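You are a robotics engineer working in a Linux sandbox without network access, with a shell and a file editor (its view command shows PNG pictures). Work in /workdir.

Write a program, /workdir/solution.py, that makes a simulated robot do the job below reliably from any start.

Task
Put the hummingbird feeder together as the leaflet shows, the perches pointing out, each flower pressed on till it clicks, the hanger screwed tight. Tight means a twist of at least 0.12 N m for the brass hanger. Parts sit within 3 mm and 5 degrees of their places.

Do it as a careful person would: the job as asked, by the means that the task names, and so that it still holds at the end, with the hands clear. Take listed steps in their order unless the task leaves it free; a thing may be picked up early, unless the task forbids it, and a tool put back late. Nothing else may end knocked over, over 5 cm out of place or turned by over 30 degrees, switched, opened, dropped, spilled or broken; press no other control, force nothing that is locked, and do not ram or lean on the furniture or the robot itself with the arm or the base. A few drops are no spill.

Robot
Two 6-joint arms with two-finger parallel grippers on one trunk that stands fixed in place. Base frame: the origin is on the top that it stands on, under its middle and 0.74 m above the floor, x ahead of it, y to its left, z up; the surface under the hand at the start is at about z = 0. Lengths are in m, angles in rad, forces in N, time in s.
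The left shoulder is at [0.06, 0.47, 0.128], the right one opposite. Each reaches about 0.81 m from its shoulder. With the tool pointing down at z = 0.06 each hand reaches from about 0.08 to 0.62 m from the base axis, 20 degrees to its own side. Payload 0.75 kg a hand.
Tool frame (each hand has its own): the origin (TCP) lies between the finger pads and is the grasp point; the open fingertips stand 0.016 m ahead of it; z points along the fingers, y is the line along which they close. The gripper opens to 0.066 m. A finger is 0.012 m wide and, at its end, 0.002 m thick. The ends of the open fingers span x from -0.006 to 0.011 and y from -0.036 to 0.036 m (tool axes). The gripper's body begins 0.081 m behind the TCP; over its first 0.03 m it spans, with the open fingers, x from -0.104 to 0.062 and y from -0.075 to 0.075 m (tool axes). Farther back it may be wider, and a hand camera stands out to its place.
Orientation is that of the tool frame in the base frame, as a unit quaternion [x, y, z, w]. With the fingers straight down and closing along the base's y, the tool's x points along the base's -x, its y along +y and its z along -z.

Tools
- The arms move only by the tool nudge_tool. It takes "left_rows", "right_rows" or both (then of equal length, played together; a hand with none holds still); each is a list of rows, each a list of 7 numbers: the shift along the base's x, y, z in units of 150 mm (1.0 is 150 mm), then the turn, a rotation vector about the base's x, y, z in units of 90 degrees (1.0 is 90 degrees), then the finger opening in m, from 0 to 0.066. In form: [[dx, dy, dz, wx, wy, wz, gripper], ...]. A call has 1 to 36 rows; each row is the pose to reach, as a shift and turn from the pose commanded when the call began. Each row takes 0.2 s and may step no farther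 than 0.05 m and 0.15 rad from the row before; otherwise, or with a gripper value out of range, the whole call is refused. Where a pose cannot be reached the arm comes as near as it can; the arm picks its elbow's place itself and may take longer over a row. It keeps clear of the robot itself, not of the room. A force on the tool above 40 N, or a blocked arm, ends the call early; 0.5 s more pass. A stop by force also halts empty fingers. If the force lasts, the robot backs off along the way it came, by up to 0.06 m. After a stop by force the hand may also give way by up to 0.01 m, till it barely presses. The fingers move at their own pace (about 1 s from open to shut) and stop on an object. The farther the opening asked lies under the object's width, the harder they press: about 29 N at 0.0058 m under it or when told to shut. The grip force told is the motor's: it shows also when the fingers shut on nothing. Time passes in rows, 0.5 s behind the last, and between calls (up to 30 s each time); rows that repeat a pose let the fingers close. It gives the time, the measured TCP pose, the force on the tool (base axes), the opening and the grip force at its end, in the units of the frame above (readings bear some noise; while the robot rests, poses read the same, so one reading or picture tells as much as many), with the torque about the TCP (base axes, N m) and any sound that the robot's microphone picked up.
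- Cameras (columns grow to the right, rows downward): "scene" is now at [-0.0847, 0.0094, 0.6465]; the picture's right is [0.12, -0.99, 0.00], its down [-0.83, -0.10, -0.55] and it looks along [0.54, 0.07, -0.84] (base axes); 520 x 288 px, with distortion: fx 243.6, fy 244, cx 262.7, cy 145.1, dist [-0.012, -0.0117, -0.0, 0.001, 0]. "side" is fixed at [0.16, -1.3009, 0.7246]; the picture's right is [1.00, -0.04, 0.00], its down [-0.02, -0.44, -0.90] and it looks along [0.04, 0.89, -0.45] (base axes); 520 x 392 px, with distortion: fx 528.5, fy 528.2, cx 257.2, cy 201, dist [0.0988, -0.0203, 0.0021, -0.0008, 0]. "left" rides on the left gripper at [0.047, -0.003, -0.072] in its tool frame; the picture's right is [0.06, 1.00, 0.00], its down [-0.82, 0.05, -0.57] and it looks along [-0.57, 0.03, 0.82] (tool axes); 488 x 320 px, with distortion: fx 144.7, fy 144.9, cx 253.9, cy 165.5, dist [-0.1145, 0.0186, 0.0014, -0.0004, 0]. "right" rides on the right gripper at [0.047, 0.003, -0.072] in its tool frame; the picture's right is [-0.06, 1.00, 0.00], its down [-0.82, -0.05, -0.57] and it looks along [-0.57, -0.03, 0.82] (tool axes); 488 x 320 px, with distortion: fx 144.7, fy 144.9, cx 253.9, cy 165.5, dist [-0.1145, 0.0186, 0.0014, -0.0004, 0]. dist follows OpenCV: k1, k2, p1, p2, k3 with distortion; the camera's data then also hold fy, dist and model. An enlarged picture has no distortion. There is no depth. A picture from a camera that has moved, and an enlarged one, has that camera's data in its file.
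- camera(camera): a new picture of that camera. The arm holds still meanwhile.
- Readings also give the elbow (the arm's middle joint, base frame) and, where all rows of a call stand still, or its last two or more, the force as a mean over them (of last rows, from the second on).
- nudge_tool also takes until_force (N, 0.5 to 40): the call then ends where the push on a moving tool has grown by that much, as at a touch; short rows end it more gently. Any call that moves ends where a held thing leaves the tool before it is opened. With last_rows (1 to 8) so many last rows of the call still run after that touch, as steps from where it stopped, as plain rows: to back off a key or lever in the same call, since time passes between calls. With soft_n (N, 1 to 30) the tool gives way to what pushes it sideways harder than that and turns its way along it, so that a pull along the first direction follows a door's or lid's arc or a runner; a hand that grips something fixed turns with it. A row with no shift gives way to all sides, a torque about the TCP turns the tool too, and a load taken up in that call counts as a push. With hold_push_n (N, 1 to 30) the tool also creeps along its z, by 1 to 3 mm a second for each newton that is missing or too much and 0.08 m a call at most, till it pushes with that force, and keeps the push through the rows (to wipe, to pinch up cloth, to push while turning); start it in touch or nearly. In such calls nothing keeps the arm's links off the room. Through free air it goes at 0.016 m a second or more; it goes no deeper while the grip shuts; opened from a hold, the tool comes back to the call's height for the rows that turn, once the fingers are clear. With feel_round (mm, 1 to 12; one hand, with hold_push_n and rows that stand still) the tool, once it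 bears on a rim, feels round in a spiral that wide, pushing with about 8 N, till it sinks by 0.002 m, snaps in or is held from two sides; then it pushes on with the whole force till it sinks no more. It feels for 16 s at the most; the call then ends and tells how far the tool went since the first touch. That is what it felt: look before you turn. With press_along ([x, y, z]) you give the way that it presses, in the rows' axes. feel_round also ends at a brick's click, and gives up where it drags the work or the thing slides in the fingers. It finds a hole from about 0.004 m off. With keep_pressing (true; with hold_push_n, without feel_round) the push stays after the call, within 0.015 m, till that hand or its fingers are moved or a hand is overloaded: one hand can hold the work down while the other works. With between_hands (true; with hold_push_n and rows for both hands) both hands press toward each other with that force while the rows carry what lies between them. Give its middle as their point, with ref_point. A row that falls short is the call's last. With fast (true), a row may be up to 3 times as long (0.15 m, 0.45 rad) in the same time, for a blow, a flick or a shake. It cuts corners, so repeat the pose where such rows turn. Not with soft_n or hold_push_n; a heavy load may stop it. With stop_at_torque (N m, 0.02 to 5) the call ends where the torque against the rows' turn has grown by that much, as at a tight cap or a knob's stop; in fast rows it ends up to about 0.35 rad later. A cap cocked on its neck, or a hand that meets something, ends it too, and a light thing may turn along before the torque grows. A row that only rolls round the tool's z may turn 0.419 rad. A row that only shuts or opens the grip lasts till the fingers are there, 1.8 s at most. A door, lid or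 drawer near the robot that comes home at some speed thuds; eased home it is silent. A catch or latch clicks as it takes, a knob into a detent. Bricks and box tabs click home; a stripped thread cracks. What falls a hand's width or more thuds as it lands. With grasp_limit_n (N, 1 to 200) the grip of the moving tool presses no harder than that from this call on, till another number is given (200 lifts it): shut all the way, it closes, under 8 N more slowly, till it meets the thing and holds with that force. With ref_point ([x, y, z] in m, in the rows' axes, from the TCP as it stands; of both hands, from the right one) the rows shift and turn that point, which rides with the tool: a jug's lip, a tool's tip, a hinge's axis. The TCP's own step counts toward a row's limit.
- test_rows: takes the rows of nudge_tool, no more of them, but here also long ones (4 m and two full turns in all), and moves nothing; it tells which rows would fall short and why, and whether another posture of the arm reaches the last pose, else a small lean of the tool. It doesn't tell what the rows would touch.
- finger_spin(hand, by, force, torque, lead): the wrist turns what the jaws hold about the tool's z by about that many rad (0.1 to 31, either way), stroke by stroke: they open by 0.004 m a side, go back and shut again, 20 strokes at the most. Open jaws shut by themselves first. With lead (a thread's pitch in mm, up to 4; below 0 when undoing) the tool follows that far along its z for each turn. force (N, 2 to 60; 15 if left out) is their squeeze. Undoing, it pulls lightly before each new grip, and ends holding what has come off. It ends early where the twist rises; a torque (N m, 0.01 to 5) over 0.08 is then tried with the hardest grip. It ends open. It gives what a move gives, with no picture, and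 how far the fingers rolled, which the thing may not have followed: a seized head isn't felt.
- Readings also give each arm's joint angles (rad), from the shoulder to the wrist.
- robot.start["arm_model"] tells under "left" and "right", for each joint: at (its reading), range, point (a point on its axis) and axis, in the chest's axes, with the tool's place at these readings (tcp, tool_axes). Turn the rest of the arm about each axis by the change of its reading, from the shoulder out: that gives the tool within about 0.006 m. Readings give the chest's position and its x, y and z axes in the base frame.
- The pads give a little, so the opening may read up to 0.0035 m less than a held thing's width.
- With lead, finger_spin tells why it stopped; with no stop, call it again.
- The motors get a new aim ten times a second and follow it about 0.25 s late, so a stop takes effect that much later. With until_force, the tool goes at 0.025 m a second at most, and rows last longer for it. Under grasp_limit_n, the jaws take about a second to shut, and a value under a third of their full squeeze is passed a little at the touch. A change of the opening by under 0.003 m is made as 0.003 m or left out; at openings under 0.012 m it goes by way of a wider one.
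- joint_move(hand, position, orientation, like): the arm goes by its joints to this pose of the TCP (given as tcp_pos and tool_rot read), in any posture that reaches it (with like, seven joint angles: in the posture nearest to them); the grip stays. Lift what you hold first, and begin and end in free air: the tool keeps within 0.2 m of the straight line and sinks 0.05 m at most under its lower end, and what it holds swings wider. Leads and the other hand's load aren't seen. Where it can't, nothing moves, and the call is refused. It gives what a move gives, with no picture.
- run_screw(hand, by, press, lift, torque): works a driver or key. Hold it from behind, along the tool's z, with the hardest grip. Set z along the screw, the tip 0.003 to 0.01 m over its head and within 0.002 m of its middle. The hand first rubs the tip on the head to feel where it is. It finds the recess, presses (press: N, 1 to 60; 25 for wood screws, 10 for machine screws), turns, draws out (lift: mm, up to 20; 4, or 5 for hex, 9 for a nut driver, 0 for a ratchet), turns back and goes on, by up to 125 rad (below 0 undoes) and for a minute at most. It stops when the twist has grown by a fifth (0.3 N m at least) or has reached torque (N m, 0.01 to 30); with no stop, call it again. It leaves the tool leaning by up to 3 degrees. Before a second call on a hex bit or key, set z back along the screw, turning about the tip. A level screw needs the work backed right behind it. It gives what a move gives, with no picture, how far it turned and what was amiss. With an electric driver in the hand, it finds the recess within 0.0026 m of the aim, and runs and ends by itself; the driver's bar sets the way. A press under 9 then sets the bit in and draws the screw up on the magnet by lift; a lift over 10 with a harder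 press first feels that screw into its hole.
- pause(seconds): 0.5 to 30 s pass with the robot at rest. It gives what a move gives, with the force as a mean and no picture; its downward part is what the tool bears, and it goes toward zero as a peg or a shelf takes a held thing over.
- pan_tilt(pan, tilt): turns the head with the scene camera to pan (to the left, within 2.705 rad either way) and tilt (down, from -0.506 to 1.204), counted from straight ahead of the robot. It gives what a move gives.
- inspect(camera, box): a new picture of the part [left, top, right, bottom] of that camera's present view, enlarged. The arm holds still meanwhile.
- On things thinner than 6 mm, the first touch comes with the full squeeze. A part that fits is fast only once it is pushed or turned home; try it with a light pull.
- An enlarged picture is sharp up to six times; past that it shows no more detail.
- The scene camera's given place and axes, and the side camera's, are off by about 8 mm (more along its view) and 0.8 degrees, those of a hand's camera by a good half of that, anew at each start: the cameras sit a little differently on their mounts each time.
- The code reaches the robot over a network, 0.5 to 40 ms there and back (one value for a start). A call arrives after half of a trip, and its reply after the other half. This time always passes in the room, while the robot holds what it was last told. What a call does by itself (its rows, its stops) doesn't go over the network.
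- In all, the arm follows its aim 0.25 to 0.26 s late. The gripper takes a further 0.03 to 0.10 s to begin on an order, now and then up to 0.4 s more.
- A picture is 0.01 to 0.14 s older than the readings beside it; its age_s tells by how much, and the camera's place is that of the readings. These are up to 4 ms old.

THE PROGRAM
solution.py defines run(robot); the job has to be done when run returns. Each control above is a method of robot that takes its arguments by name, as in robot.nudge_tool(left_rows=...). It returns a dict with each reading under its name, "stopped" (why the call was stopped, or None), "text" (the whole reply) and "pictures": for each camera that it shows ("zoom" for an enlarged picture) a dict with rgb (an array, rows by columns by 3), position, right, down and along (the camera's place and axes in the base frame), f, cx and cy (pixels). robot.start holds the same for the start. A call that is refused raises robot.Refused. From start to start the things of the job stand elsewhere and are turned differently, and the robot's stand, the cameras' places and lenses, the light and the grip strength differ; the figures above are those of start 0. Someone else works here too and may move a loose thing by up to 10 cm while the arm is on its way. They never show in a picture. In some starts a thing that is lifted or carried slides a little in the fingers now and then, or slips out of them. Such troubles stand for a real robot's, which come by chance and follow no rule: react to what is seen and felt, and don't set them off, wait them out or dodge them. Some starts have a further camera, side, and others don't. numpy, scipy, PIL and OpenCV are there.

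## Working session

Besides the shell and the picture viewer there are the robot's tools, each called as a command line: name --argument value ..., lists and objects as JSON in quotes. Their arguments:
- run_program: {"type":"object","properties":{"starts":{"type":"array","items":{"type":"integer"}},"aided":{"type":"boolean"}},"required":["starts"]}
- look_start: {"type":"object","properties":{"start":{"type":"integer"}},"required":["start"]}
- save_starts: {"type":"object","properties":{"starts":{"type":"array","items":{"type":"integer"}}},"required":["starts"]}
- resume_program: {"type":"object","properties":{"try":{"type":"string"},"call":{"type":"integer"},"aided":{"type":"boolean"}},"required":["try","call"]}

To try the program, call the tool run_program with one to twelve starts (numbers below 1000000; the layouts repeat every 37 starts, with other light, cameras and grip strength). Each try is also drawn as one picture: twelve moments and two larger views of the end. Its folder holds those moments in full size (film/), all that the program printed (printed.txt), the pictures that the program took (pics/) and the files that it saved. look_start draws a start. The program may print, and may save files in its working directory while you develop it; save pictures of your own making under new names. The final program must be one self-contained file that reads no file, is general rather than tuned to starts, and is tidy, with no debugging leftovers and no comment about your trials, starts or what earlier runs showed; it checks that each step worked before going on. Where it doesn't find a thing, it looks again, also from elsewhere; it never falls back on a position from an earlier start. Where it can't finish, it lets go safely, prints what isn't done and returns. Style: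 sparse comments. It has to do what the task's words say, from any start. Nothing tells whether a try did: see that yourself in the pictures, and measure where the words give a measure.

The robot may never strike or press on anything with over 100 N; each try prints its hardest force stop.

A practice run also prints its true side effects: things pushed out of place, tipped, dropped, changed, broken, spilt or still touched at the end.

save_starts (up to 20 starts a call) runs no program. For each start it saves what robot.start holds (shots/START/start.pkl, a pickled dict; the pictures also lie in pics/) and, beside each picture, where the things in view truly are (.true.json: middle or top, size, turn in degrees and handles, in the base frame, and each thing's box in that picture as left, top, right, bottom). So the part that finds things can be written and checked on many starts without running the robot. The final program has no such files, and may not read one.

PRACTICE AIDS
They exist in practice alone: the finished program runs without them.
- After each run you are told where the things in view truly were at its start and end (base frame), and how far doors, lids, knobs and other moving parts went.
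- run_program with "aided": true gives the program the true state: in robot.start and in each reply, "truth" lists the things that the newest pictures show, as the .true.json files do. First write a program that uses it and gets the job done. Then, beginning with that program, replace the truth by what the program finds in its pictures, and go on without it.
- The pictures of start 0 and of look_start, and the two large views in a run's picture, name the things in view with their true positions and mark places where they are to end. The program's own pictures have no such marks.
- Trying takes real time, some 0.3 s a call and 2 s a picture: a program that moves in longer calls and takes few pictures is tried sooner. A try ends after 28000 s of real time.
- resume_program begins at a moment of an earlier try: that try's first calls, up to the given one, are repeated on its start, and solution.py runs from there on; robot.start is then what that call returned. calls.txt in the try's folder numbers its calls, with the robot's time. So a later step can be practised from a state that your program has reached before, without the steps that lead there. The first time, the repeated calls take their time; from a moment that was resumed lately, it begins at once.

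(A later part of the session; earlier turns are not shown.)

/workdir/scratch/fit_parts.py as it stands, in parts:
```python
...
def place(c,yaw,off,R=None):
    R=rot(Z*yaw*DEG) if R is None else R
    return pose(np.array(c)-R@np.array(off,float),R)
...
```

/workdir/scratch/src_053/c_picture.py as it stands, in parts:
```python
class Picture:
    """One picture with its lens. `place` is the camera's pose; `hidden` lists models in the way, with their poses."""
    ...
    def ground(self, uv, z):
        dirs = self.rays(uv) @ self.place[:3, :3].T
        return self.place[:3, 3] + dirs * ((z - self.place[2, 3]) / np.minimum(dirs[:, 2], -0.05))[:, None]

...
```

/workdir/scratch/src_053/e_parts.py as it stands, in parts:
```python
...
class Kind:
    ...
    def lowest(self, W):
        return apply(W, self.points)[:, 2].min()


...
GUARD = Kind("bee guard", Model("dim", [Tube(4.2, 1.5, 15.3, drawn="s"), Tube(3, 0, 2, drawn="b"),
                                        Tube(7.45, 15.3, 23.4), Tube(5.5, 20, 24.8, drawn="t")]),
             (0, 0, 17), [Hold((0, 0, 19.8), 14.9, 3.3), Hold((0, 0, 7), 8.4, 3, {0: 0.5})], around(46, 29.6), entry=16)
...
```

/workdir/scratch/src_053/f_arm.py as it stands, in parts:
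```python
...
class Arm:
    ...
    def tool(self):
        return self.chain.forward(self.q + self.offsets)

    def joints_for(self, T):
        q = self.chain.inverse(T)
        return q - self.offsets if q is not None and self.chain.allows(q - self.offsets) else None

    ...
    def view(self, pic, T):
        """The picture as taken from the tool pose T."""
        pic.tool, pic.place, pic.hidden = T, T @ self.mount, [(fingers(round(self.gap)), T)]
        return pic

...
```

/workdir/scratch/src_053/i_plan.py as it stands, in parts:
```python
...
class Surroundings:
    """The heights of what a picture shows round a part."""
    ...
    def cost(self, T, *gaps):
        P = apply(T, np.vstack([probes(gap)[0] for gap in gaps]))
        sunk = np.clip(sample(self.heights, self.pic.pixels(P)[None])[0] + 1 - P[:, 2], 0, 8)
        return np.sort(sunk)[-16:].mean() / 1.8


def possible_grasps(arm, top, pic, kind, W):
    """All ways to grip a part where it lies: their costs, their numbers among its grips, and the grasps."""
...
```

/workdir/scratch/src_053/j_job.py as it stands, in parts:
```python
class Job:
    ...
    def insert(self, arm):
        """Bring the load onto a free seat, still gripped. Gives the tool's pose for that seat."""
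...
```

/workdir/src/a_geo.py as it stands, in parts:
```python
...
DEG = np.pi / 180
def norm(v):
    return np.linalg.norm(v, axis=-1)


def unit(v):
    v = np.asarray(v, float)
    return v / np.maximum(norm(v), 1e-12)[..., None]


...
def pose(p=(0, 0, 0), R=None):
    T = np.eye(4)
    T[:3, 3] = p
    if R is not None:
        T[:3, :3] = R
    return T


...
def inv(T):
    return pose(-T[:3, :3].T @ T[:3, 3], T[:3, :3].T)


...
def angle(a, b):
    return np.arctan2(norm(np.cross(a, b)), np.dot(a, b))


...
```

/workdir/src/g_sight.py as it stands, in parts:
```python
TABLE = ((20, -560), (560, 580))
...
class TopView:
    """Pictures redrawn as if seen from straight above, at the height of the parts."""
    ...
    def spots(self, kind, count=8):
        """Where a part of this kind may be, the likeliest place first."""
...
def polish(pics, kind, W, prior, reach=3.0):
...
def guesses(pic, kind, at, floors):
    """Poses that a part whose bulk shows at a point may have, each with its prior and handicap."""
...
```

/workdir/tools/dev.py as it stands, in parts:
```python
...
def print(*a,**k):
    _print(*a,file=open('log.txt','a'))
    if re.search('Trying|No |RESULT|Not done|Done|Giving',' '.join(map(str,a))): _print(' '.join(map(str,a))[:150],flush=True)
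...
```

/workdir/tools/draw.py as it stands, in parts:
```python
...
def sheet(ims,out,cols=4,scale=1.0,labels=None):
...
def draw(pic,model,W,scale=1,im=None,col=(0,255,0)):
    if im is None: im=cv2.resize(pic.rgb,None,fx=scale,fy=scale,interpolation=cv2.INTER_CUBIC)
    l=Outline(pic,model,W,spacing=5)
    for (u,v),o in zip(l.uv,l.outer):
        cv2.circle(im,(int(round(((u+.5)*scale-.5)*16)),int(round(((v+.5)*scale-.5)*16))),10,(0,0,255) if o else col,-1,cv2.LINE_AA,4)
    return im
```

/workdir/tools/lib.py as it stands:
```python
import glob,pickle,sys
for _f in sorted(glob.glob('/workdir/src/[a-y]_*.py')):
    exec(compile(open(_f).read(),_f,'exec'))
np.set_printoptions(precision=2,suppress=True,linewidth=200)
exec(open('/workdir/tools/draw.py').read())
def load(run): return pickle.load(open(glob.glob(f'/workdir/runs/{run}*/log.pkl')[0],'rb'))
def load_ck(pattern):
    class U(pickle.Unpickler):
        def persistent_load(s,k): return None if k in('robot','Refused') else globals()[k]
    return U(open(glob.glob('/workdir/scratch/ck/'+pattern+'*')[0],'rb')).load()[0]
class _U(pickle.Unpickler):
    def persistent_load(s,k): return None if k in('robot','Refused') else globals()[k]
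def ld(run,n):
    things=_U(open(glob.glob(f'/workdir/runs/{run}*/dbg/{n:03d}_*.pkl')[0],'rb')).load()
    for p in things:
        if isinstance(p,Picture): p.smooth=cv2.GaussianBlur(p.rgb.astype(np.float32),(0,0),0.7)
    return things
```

View /workdir/scratch/a.png

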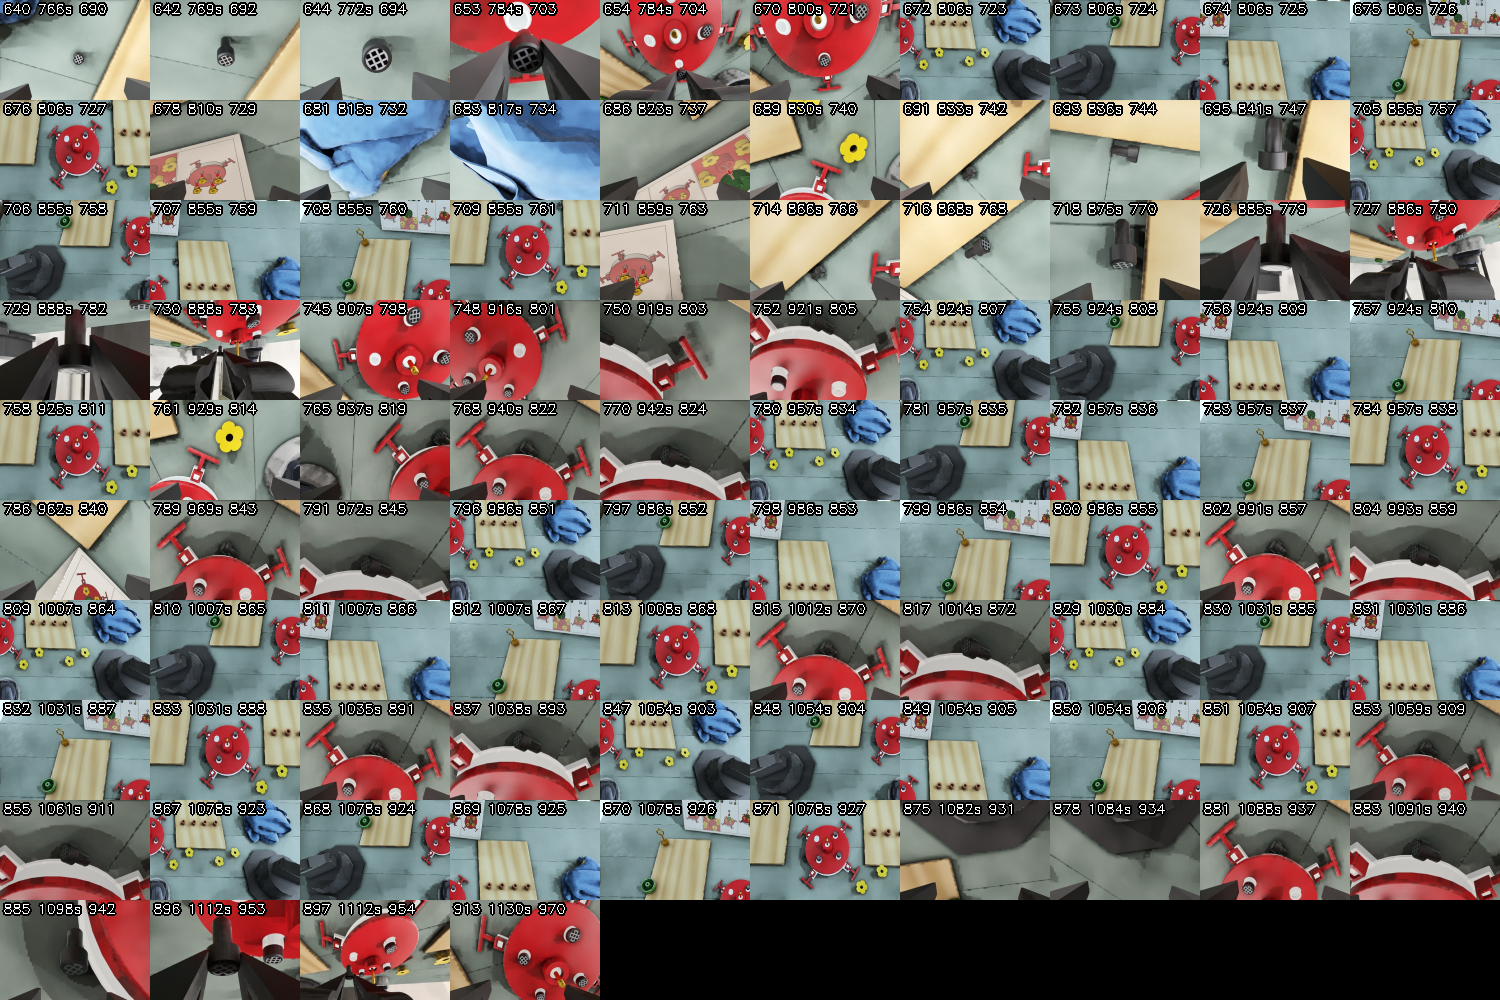

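```bash
cd /workdir && ls -t scratch/ck | head -3; cat tools/draw.py | head -40; cat tools/dev.py
```

```text
1208.7_0.2663_0.5599_0.2004.pkl
1204.5_0.265_0.5669_0.2034.pkl
1249.5_0.2705_0.5588_0.2047.pkl
from PIL import Image
def sheet(ims,out,cols=4,scale=1.0,labels=None):
    ims=[cv2.resize(np.ascontiguousarray(i),None,fx=scale,fy=scale,interpolation=cv2.INTER_CUBIC if scale>1 else cv2.INTER_AREA) for i in ims]
    w=max(i.shape[1] for i in ims);h=max(i.shape[0] for i in ims)
    M=np.zeros((h*((len(ims)+cols-1)//cols),w*cols,3),np.uint8)
    for k,i in enumerate(ims):
        y,x=(k//cols)*h,(k%cols)*w
        M[y:y+i.shape[0],x:x+i.shape[1]]=i
        cv2.putText(M,str(labels[k] if labels else k),(x+2,y+12),cv2.FONT_HERSHEY_SIMPLEX,0.45,(255,0,255),1)
    Image.fromarray(M).save(out)
def draw(pic,model,W,scale=1,im=None,col=(0,255,0)):
    if im is None: im=cv2.resize(pic.rgb,None,fx=scale,fy=scale,interpolation=cv2.INTER_CUBIC)
    l=Outline(pic,model,W,spacing=5)
    for (u,v),o in zip(l.uv,l.outer):
        cv2.circle(im,(int(round(((u+.5)*scale-.5)*16)),int(round(((v+.5)*scale-.5)*16))),10,(0,0,255) if o else col,-1,cv2.LINE_AA,4)
    return im
import pickle, time, os, glob, io, sys, traceback
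np.set_printoptions(precision=1,suppress=True,linewidth=200)
exec(open('/workdir/tools/draw.py').read())
class Spy:
    def __init__(s,robot): s.r=robot; s.start=robot.start; s.Refused=robot.Refused; s.n=0; s.t=robot.start['t']; s.last=robot.start; s.truth={}; s.tests=0
    def __getattr__(s,k):
        f=getattr(s.r,k)
        def call(**kw):
            r=f(**kw); s.n+=1
            if 't' in r: s.t=r['t']; s.last=r
            if 'truth' in r and k in('inspect','camera'): s.truth=r['truth']
            for t in (r.get('truth') or {}).get('things',[]) if isinstance(r.get('truth'),dict) else r.get('truth') or []:
                if 'hanger' in t['name'] and t['centre'][2]>0.1 and k=='inspect' and not QUIET: log('   HANGER',t['centre'],t['foot_top_z'],t['yaw'],t['tilt'])
            if k=='test_rows': s.tests+=1; return r
            for line in r['text'].split('\n'):
                if line.strip() and 'stops so far' not in line and k not in('inspect','camera') and not re.match(r'(left|right)_(tcp|tool|contact|torque|finger|joint|elbow|mean)|t:|chest|head|picture|zoom|scene|truth|(left|right) joints allow',line): log('   >>',k,line[:400])
            return r
        return call
_print=print
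def print(*a,**k):
    _print(*a,file=open('log.txt','a'))
    if re.search('Trying|No |RESULT|Not done|Done|Giving',' '.join(map(str,a))): _print(' '.join(map(str,a))[:150],flush=True)
def log(*a): print('[%4d %5.0f]'%(SPY.n,SPY.t),*a)
class _P(pickle.Pickler):
    def persistent_id(s,o):
        if isinstance(o,Spy): return 'robot'
        if o is getattr(SPY,'Refused',0): return 'Refused'
        if isinstance(o,Kind): return [k for k,v in globals().items() if v is o][0]
        if isinstance(o,type) and o.__name__ in globals() and globals()[o.__name__] is o and o.__module__==Spy.__module__: return o.__name__
class _U(pickle.Unpickler):
    def persistent_load(s,k): return SPY if k=='robot' else SPY.Refused if k=='Refused' else globals()[k]
def dump(name,*things):
    os.makedirs('dbg',exist_ok=True); _P(open('dbg/'+name+'.pkl','wb')).dump(things)
def checkpoint(state,name):
    os.makedirs('/workdir/scratch/ck',exist_ok=True)
    r=SPY.pause(seconds=0.5)
    _P(open('/workdir/scratch/ck/%.1f_%s.pkl'%(SPY.t,'_'.join(map(str,r['left_tcp_pos']))),'wb')).dump((state,name,SPY.n))
    log('CHECKPOINT',name,'call',SPY.n,'t',SPY.t)
def restore():
    if SPY.start['t']==0: return None,None
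    key=np.r_[SPY.t/100,SPY.start['left_tcp_pos']]
    def far(f):
        v=np.array(list(map(float,os.path.basename(f)[:-4].split('_')))); v[0]/=100
        return np.linalg.norm(v-key)
    f=min(glob.glob('/workdir/scratch/ck/*.pkl'),key=far); print('restore',f,far(f))
    state,name,SPY.n=_U(open(f,'rb')).load()
    for k,v in dict(asides=0,searches=0,doubts=[],cloth=NOTHING,tilts=[],rounds=0,tugs=[0]*4).items(): state.__dict__.setdefault(k,v)
    state.placed=[(k,min(k.seats,key=lambda s:norm(s[:3,3]-g[:3,3])) if k is PERCH else g) for k,g in state.placed]
    for arm in state.arms: arm.note(SPY.start); arm.command_present_pose()
    return state,name
NSHOW=[0]
def show(pic,tag,*fits):
    os.makedirs('dbg',exist_ok=True); im=pic.rgb.copy()
    for model,W in fits:
        try: draw(pic,model,W,1,im)
        except Exception: pass
    NSHOW[0]+=1; Image.fromarray(im).save('dbg/%03d_%s.jpg'%(NSHOW[0],tag.replace(' ','')),quality=92); return '#%d'%NSHOW[0]
def keep(tag,*things):
    things=list(things)
    for k,p in enumerate(things):
        if isinstance(p,Picture): p=things[k]=copy.copy(p); p.smooth=None; p.tints={}
    dump('%03d_%s'%(NSHOW[0],tag.replace(' ','')),*things)
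def fmt(W): return '%s tilt %.0f@%.0f yaw %.0f'%(W[:3,3],angle(W[:3,2],Z)/DEG,bearing(W[:,2])/DEG,bearing(W[:,0])/DEG)
def rel(A,B): return difference(A,B)/np.r_[1,1,1,DEG,DEG,DEG]
def ffmt(f): return 'score %.2f/%.2f share %.2f'%(f.score,f.inner,f.share)
def after(owner,name):
    def deco(g):
        f=getattr(owner,name) if owner else globals()[name]
        def h(*a,**k):
            t=time.process_time(); r=f(*a,**k); g(r,*a,**k)
            if time.process_time()-t>4 and not owner: log('   slow',name,'%.1f'%(time.process_time()-t))
            return r
        setattr(owner,name,h) if owner else globals().__setitem__(name,h)
    return deco
def spy(robot):
    global SPY
    SPY=Spy(robot); return SPY
def truth_near(p,name):
    T=[t for t in (SPY.truth.get('things',[]) if isinstance(SPY.truth,dict) else SPY.truth) if name in t['name']]
    return min(T,key=lambda t:norm(np.array(t['centre'])*1000-p)) if T else None
@after(None,'identify')
def _(f,pics,kind,guessed):
    t=f and truth_near(apply(f.W,kind.mark),kind.name.split()[-1])
    log('identify',kind.name,*[show(pic,'id_'+kind.name,*([(kind.model,f.W)] if f else [])) for pic in pics],*((ffmt(f),fmt(f.W)) if f else ('NONE',)),*(('TRUE',np.array(t['centre'])*1000,t['foot_top_z'],t['tilt']) if t else ())); keep('id',*pics,kind,GUESS[0],t)
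GUESS=[None]
@after(None,'guesses')
def _(g,pic,kind,at,floors):
    GUESS[0]=(at,floors)
    if not g: log('no guess',kind.name,at[:2],show(pic,'no_'+kind.name)); keep('no',pic,kind,at,floors)
@after(Arm,'send')
def _(r,arm,aims,**k):
    if r: log('   SHORT',r[:20],'wanted',np.array(aims[-1])*100,'q',arm.q*100,'slack',round(min(arm.chain.slack(q) for q in aims)))
@after(None,'follow_part')
def _(f,pic,kind,W):
    log('  follow',kind.name,show(pic,'fo_'+kind.name,(kind.model,f.W)),ffmt(f),rel(W,f.W)); keep('fo',pic,kind,W)
@after(None,'fit_load')
def _(f,pic,load):
    d=twist(load.H,inv(pic.tool)@f.W)
    log('  held',show(pic,'held_'+load.kind.name,(f.model,f.W)),ffmt(f),'hold moved',apply(inv(pic.tool)@f.W,load.point)-apply(load.H,load.point),d[3:]/DEG); keep('held',pic,load)
@after(Job,'fit_feeder')
def _(f,job,pic,at=None):
    log('  feeder',show(pic,'feeder',(f.model,f.W)),ffmt(f),fmt(f.W) if job.basin is None or at is not None else rel(job.basin,f.W)); keep('feeder',pic,job.basin,job.placed,at)
@after(None,'sight_basin')
def _(f,pic,basin,sure): show(pic,'cal',(f.model,f.W)); f.score<0.75 and log('  cal view',NSHOW,ffmt(f))
@after(None,'solve_offsets')
def _(r,arm,sights,guess): arm.dev=r[1]
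@after(None,'calibrate')
def _(B,arm,guess): log('calibrated',arm.hand,arm.offsets/DEG,fmt(B),'misfits',arm.dev,'mount',rel(arm.told_mount,arm.mount))
@after(Job,'survey')
def _(r,job):
    os.makedirs('dbg',exist_ok=True); NSHOW[0]+=1; Image.fromarray(job.top.smooth[::-1,::-1].astype(np.uint8)).save('dbg/%03d_top.jpg'%NSHOW[0],quality=92); keep('top',*job.pics,job.seen); log('survey #%d'%NSHOW[0])
@after(Job,'choose')
def _(r,job,arm,kind,fit,aims):
    g=r[0]; T=g.tool(fit.W); log('  grasp',arm.hand,getattr(r[1],'__name__','lay'),'width',g.hold.width,'pitch %.0f tilt %.0f side %.0f skew'%(angle(g.H[:3,2],-Z)/DEG,angle(T[:3,2],-Z)/DEG,camera_side(T)/DEG),rotvec(g.skew)/DEG,'tests',SPY.tests)
@after(Job,'pick')
def _(r,job,arm,grasp,W): log('  picked gap',arm.gap,'force',arm.reply[arm.hand+'_finger_force'])
@after(Job,'vantage')
def _(V,job,arm,T): log('  vantage',(V[:3,3]-T[:3,3]),'tilt %.0f side %.0f'%(angle(T[:3,2],-Z)/DEG,camera_side(T)/DEG),'at',T[:3,3])
@after(Job,'touch_down')
def _(W,job,arm,T): log('  set down',fmt(W))
@after(None,'basin_site')
def _(W,arms,top,seen,bare): log('site',fmt(seen),'->',W is not None and fmt(W))
TRACK=[None]
@after(Arm,'follow')
def _(r,arm,path,free=True):
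    if TRACK[0] is not None: TRACK[1].append('%s%s'%('' if free else '!',-arm.miss(TRACK[0]))+('' if free else 'F%.0f'%arm.force[2]))
@after(Arm,'feel')
def _(r,arm): TRACK[1].append('FELT%s gap %.1f'%(-arm.miss(TRACK[0]),arm.gap))
def tracked(name,pos):
    f=getattr(Job,name)
    def h(job,*a,**k):
        TRACK[:]=[a[pos],[]]
        try: r=f(job,*a,**k); return r
        finally: log('  '+name,' '.join(TRACK[1])); TRACK[:]=[None]
    setattr(Job,name,h)
tracked('lower',1); tracked('seat',1)
@after(Job,'press_flower')
def _(r,job,arm,goal): log('  pressed',r)
@after(Arm,'press')
def _(r,arm,force): TRACK[0] is None and log('   press',force,arm.tool[:3,3],arm.force)
def side_shot(P,r,tag,cam='side'):
    if cam in SPY.start['pictures']:
        lens=Picture(SPY.start['pictures'][cam]); pic=enlarged(SPY,cam,lens,lens.pixels(ball(np.array(P),r))); return show(pic,tag)
LIMIT=[12]
_recover=Job.recover
def recover(job):
    e=sys.exc_info()[1]
    if e is not None and not isinstance(e,Trouble): print('RESULT exception',repr(e)); print(traceback.format_exc())
    if job.troubles>LIMIT[0]: raise SystemExit('too many troubles')
    _recover(job)
Job.recover=recover
@after(Job,'confirm')
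def _(r,job,kind,arm=None):
    log('  confirm',kind.name,r,'real %.0f'%(time.time()-T0)); job.troubles+=not r
    if job.troubles>LIMIT[0]: raise SystemExit('too many troubles')
T0=time.time()
def judge(job):
    uv=job.eye.pixels(apply(job.basin,[[0,0,150]]))[0]; r=SPY.inspect(camera='scene',box=[int(uv[0]-20),int(uv[1]-22),int(uv[0]+20),int(uv[1])])
    r=SPY.camera(camera='scene'); T=r.get('truth')
    if not T: return
    T=T['things'] if isinstance(T,dict) else T
    b=[t for t in T if 'nectar' in t['name']][0]
    for t in T:
        d=(np.array(t['centre'])-b['centre'])*1000
        if norm(flat(d))<130: log('TRUTH',t['name'],'r %.1f at %.1f z %.0f'%(norm(flat(d)),wrap(bearing(d)-(b['yaw']+45)*DEG,np.pi/2)/DEG,t['centre'][2]*1000),t['foot_top_z'],'yaw',wrap(t['yaw']-b['yaw']-45,90),'tilt',t['tilt'])

ROLLS=[]
@after(Arm,'roll')
def _(r,arm,to,push): ROLLS.append('%.0f/%.0f'%(r*100,arm.force[2])); print('roll %.2f tq'%to,np.array(arm.reply[arm.hand+'_torque'])*100,'F',arm.force,'tips',apply(arm.tool,[0,0,TIPS[2]]),'gap %.1f'%arm.gap,file=open('roll.txt','a')) if 0 else _print('roll %.2f tq'%to,np.array(arm.reply[arm.hand+'_torque'])*100,'F',arm.force,'tips',apply(arm.tool,[0,0,TIPS[2]]),'gap %.1f'%arm.gap,file=open('roll.txt','a'))
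@after(Job,'unhand')
def _(r,job,arm,opening):
    if abs(arm.gap-arm.opening)>1.2: log('  GAP',arm.gap,arm.opening)
    if ROLLS: log('  stroke',' '.join(ROLLS),'tips',apply(inv(job.basin),apply(arm.tool,[0,0,TIPS[2]]))); ROLLS.clear()

QUIET=[]
def true_tilts(job):
    T=SPY.truth.get('things',[]) if isinstance(SPY.truth,dict) else SPY.truth
    b=[t for t in T if 'nectar' in t['name']]
    return ' '.join('%d:%d/%s'%p for p in sorted((round(((t['yaw']-bearing(job.basin[:,0])/DEG+45)%360)//90),t['tilt'],round(wrap(t['yaw']-b[0]['yaw']-45,90)) if b else '?') for t in T if 'perch' in t['name']))
JOB=[None]
_ways=Job.perch_ways
def perch_ways(job,seat):
    for r in _ways(job,seat): way_log(r,job,seat); yield r
Job.perch_ways=perch_ways
def way_log(r,job,seat):
    QUIET.append(1); JOB[0]=job; arm,V,g=r; T=job.basin@seat@inv(g.H)
    log('access',(job.rounds-1)%4,arm.hand,'view side %.0f tilt %.0f'%(wrap(camera_side(V)-bearing((job.basin@seat)[:,0]))/DEG,angle(V[:3,2],-Z)/DEG),'hold',g.hold.point,'side %.0f tilt %.0f'%(wrap(camera_side(T)-bearing((job.basin@seat)[:,0]))/DEG,angle(T[:3,2],-Z)/DEG),'tests',SPY.tests)
@after(None,'fit_droop')
def _(f,pic,W): log('  DROOP',(JOB[0].rounds-1)%4,show(pic,'droop',(f.model,f.W)),ffmt(f),rel(W,f.W),'TRUE',true_tilts(JOB[0])); keep('droop',pic,W)
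_rake=Job.rake
def rake(job,arm,around,T):
    p=arm.tool[:3,3]; _rake(job,arm,around,T); log('  RAKE',[round(around.cost(T@pose(Y*d),arm.opening+3),1) for d in (-12,-4,0,4,12)],'low',round(arm.lowest(T)-around.table),arm.tool[:3,3]-p)
Job.rake=rake
```

```bash
cd /workdir && cat > scratch/t22.py <<'EOF'
import sys,json; sys.path.insert(0,'tools')
exec(open('tools/lib.py').read())
def raw(run,n):
    j=json.load(open(f'runs/{run}/pics/{n:03d}_zoom.json')); j['rgb']=cv2.imread(f'runs/{run}/pics/{n:03d}_zoom.png')[...,::-1].copy(); return Picture(j)
job=load_ck('1096.0'); arm=job.arms[1]; arm.offsets=np.zeros(6); arm.gap=66
run='053_start34'
top=TopView([raw(run,n) for n in (462,463,464,465)],*TABLE)
ims=[]
for a,b in ((451,453),(473,475),(564,566)):
    pics=[raw(run,n) for n in (a,b)]
    for p in pics: arm.view(p,p.place@inv(arm.told_mount))
    at=pics[0].ground([[pics[0].width/2,pics[0].height/2]],15)[0]
    spot=min(TopView([pics[0]],at-70,at+70).spots(GUARD),key=lambda s:norm(s-at))
    g=guesses(pics[0],GUARD,spot,(5,))
    f=polish(pics[:1],GUARD,g[0][0],g[0][1])
    # slide along the sight line onto the board
    eye=pics[0].place[:3,3]; u=unit(f.W[:3,3]-eye); W=pose(u*(10-GUARD.lowest(f.W))/u[2])@f.W
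    print(a,f.score,W[:3,3],angle(W[:3,2],Z)/DEG)
    arm.q=arm.joints_for(pics[1].tool)
    opts=possible_grasps(arm,top,pics[0],GUARD,W); around_=Surroundings(pics[0],GUARD,W)
    best={}
    for c,n,gr in opts:
        if n not in best or c<best[n][0]: best[n]=(c,gr)
    for n,(c,gr) in sorted(best.items(),key=lambda kv:kv[1][0])[:14]:
        T=gr.tool(W); print('  cost %.1f w %.1f pitch %.0f tilt %.0f open %d crowd %.1f closed %.1f'%(c,gr.hold.width,angle(gr.H[:3,2],-Z)/DEG,angle(T[:3,2],-Z)/DEG,gr.opening,around_.cost(T,gr.hold.opening+3,gr.hold.opening-8),around_.cost(T,round(gr.hold.width-2))))
    ims+=[draw(pics[0],GUARD.model,W),np.dstack([np.clip(around_.heights*7,0,255).astype(np.uint8)]*3)]
sheet(ims,'scratch/a.png',2,1.2)
EOF
python3 scratch/t22.py
```

```text
451 1.035004946962041 [ 248.82 -182.76   20.73] 98.24446496524963
  cost 3.1 w 14.9 pitch 72 tilt 26 open 27 crowd 0.2 closed 0.2
  cost 3.1 w 14.9 pitch 84 tilt 14 open 27 crowd 0.0 closed 0.0
  cost 3.3 w 14.9 pitch 84 tilt 14 open 27 crowd 0.1 closed 1.1
  cost 3.3 w 14.9 pitch 60 tilt 38 open 27 crowd 0.7 closed 1.0
  cost 3.4 w 14.9 pitch 96 tilt 2 open 27 crowd 0.0 closed 0.0
  cost 3.5 w 14.9 pitch 96 tilt 2 open 27 crowd 0.0 closed 0.5
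  cost 3.5 w 14.9 pitch 72 tilt 26 open 27 crowd 0.6 closed 1.4
  cost 3.7 w 8.4 pitch 84 tilt 14 open 20 crowd 0.0 closed 0.0
  cost 3.9 w 14.9 pitch 108 tilt 10 open 27 crowd 0.0 closed 0.0
  cost 4.0 w 14.9 pitch 108 tilt 10 open 27 crowd 0.0 closed 0.0
  cost 4.0 w 8.4 pitch 96 tilt 2 open 20 crowd 0.0 closed 0.0
  cost 4.5 w 8.4 pitch 84 tilt 14 open 20 crowd 0.8 closed 0.0
  cost 4.5 w 14.9 pitch 120 tilt 22 open 27 crowd 0.0 closed 0.0
  cost 4.5 w 8.4 pitch 108 tilt 10 open 20 crowd 0.1 closed 0.1
473 1.0668645212314023 [ 249.29 -182.82   20.63] 98.01185644483594
  cost 3.0 w 14.9 pitch 72 tilt 26 open 27 crowd 0.1 closed 0.3
  cost 3.0 w 14.9 pitch 60 tilt 38 open 27 crowd 0.4 closed 1.0
  cost 3.1 w 14.9 pitch 84 tilt 14 open 27 crowd 0.0 closed 0.1
  cost 3.2 w 14.9 pitch 84 tilt 14 open 27 crowd 0.0 closed 0.5
  cost 3.4 w 14.9 pitch 96 tilt 2 open 27 crowd 0.0 closed 0.0
  cost 3.5 w 14.9 pitch 96 tilt 2 open 27 crowd 0.0 closed 0.2
  cost 3.7 w 8.4 pitch 84 tilt 14 open 20 crowd 0.0 closed 0.0
  cost 3.8 w 14.9 pitch 72 tilt 30 open 27 crowd 0.3 closed 1.4
  cost 3.9 w 14.9 pitch 108 tilt 10 open 27 crowd 0.0 closed 0.0
  cost 4.0 w 14.9 pitch 108 tilt 10 open 27 crowd 0.0 closed 0.0
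  cost 4.0 w 8.4 pitch 96 tilt 2 open 20 crowd 0.0 closed 0.0
  cost 4.2 w 8.4 pitch 84 tilt 14 open 20 crowd 0.7 closed 0.2
  cost 4.5 w 8.4 pitch 108 tilt 10 open 20 crowd 0.0 closed 0.1
  cost 4.5 w 14.9 pitch 120 tilt 22 open 27 crowd 0.0 closed 0.0
564 1.1525625306006373 [ 251.09 -183.18   17.14] 88.89941891935875
  cost 2.5 w 14.9 pitch 60 tilt 29 open 27 crowd 0.0 closed 0.7
  cost 2.6 w 14.9 pitch 48 tilt 41 open 27 crowd 0.1 closed 1.0
  cost 2.7 w 14.9 pitch 72 tilt 17 open 27 crowd 0.0 closed 0.0
  cost 2.9 w 14.9 pitch 72 tilt 17 open 27 crowd 0.0 closed 0.3
  cost 3.0 w 14.9 pitch 84 tilt 5 open 27 crowd 0.0 closed 0.0
  cost 3.2 w 14.9 pitch 84 tilt 5 open 27 crowd 0.1 closed 0.0
  cost 3.4 w 14.9 pitch 96 tilt 7 open 27 crowd 0.0 closed 0.0
  cost 3.5 w 14.9 pitch 96 tilt 7 open 27 crowd 0.0 closed 0.0
  cost 3.7 w 8.4 pitch 84 tilt 5 open 20 crowd 0.1 closed 0.1
  cost 4.0 w 14.9 pitch 108 tilt 19 open 27 crowd 0.0 closed 0.0
  cost 4.0 w 8.4 pitch 84 tilt 5 open 20 crowd 0.5 closed 0.3
  cost 4.1 w 14.9 pitch 108 tilt 19 open 27 crowd 0.0 closed 0.0
  cost 4.2 w 14.9 pitch 60 tilt 32 open 27 crowd 0.6 closed 1.1
  cost 4.3 w 8.4 pitch 96 tilt 7 open 20 crowd 0.3 closed 0.2
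```

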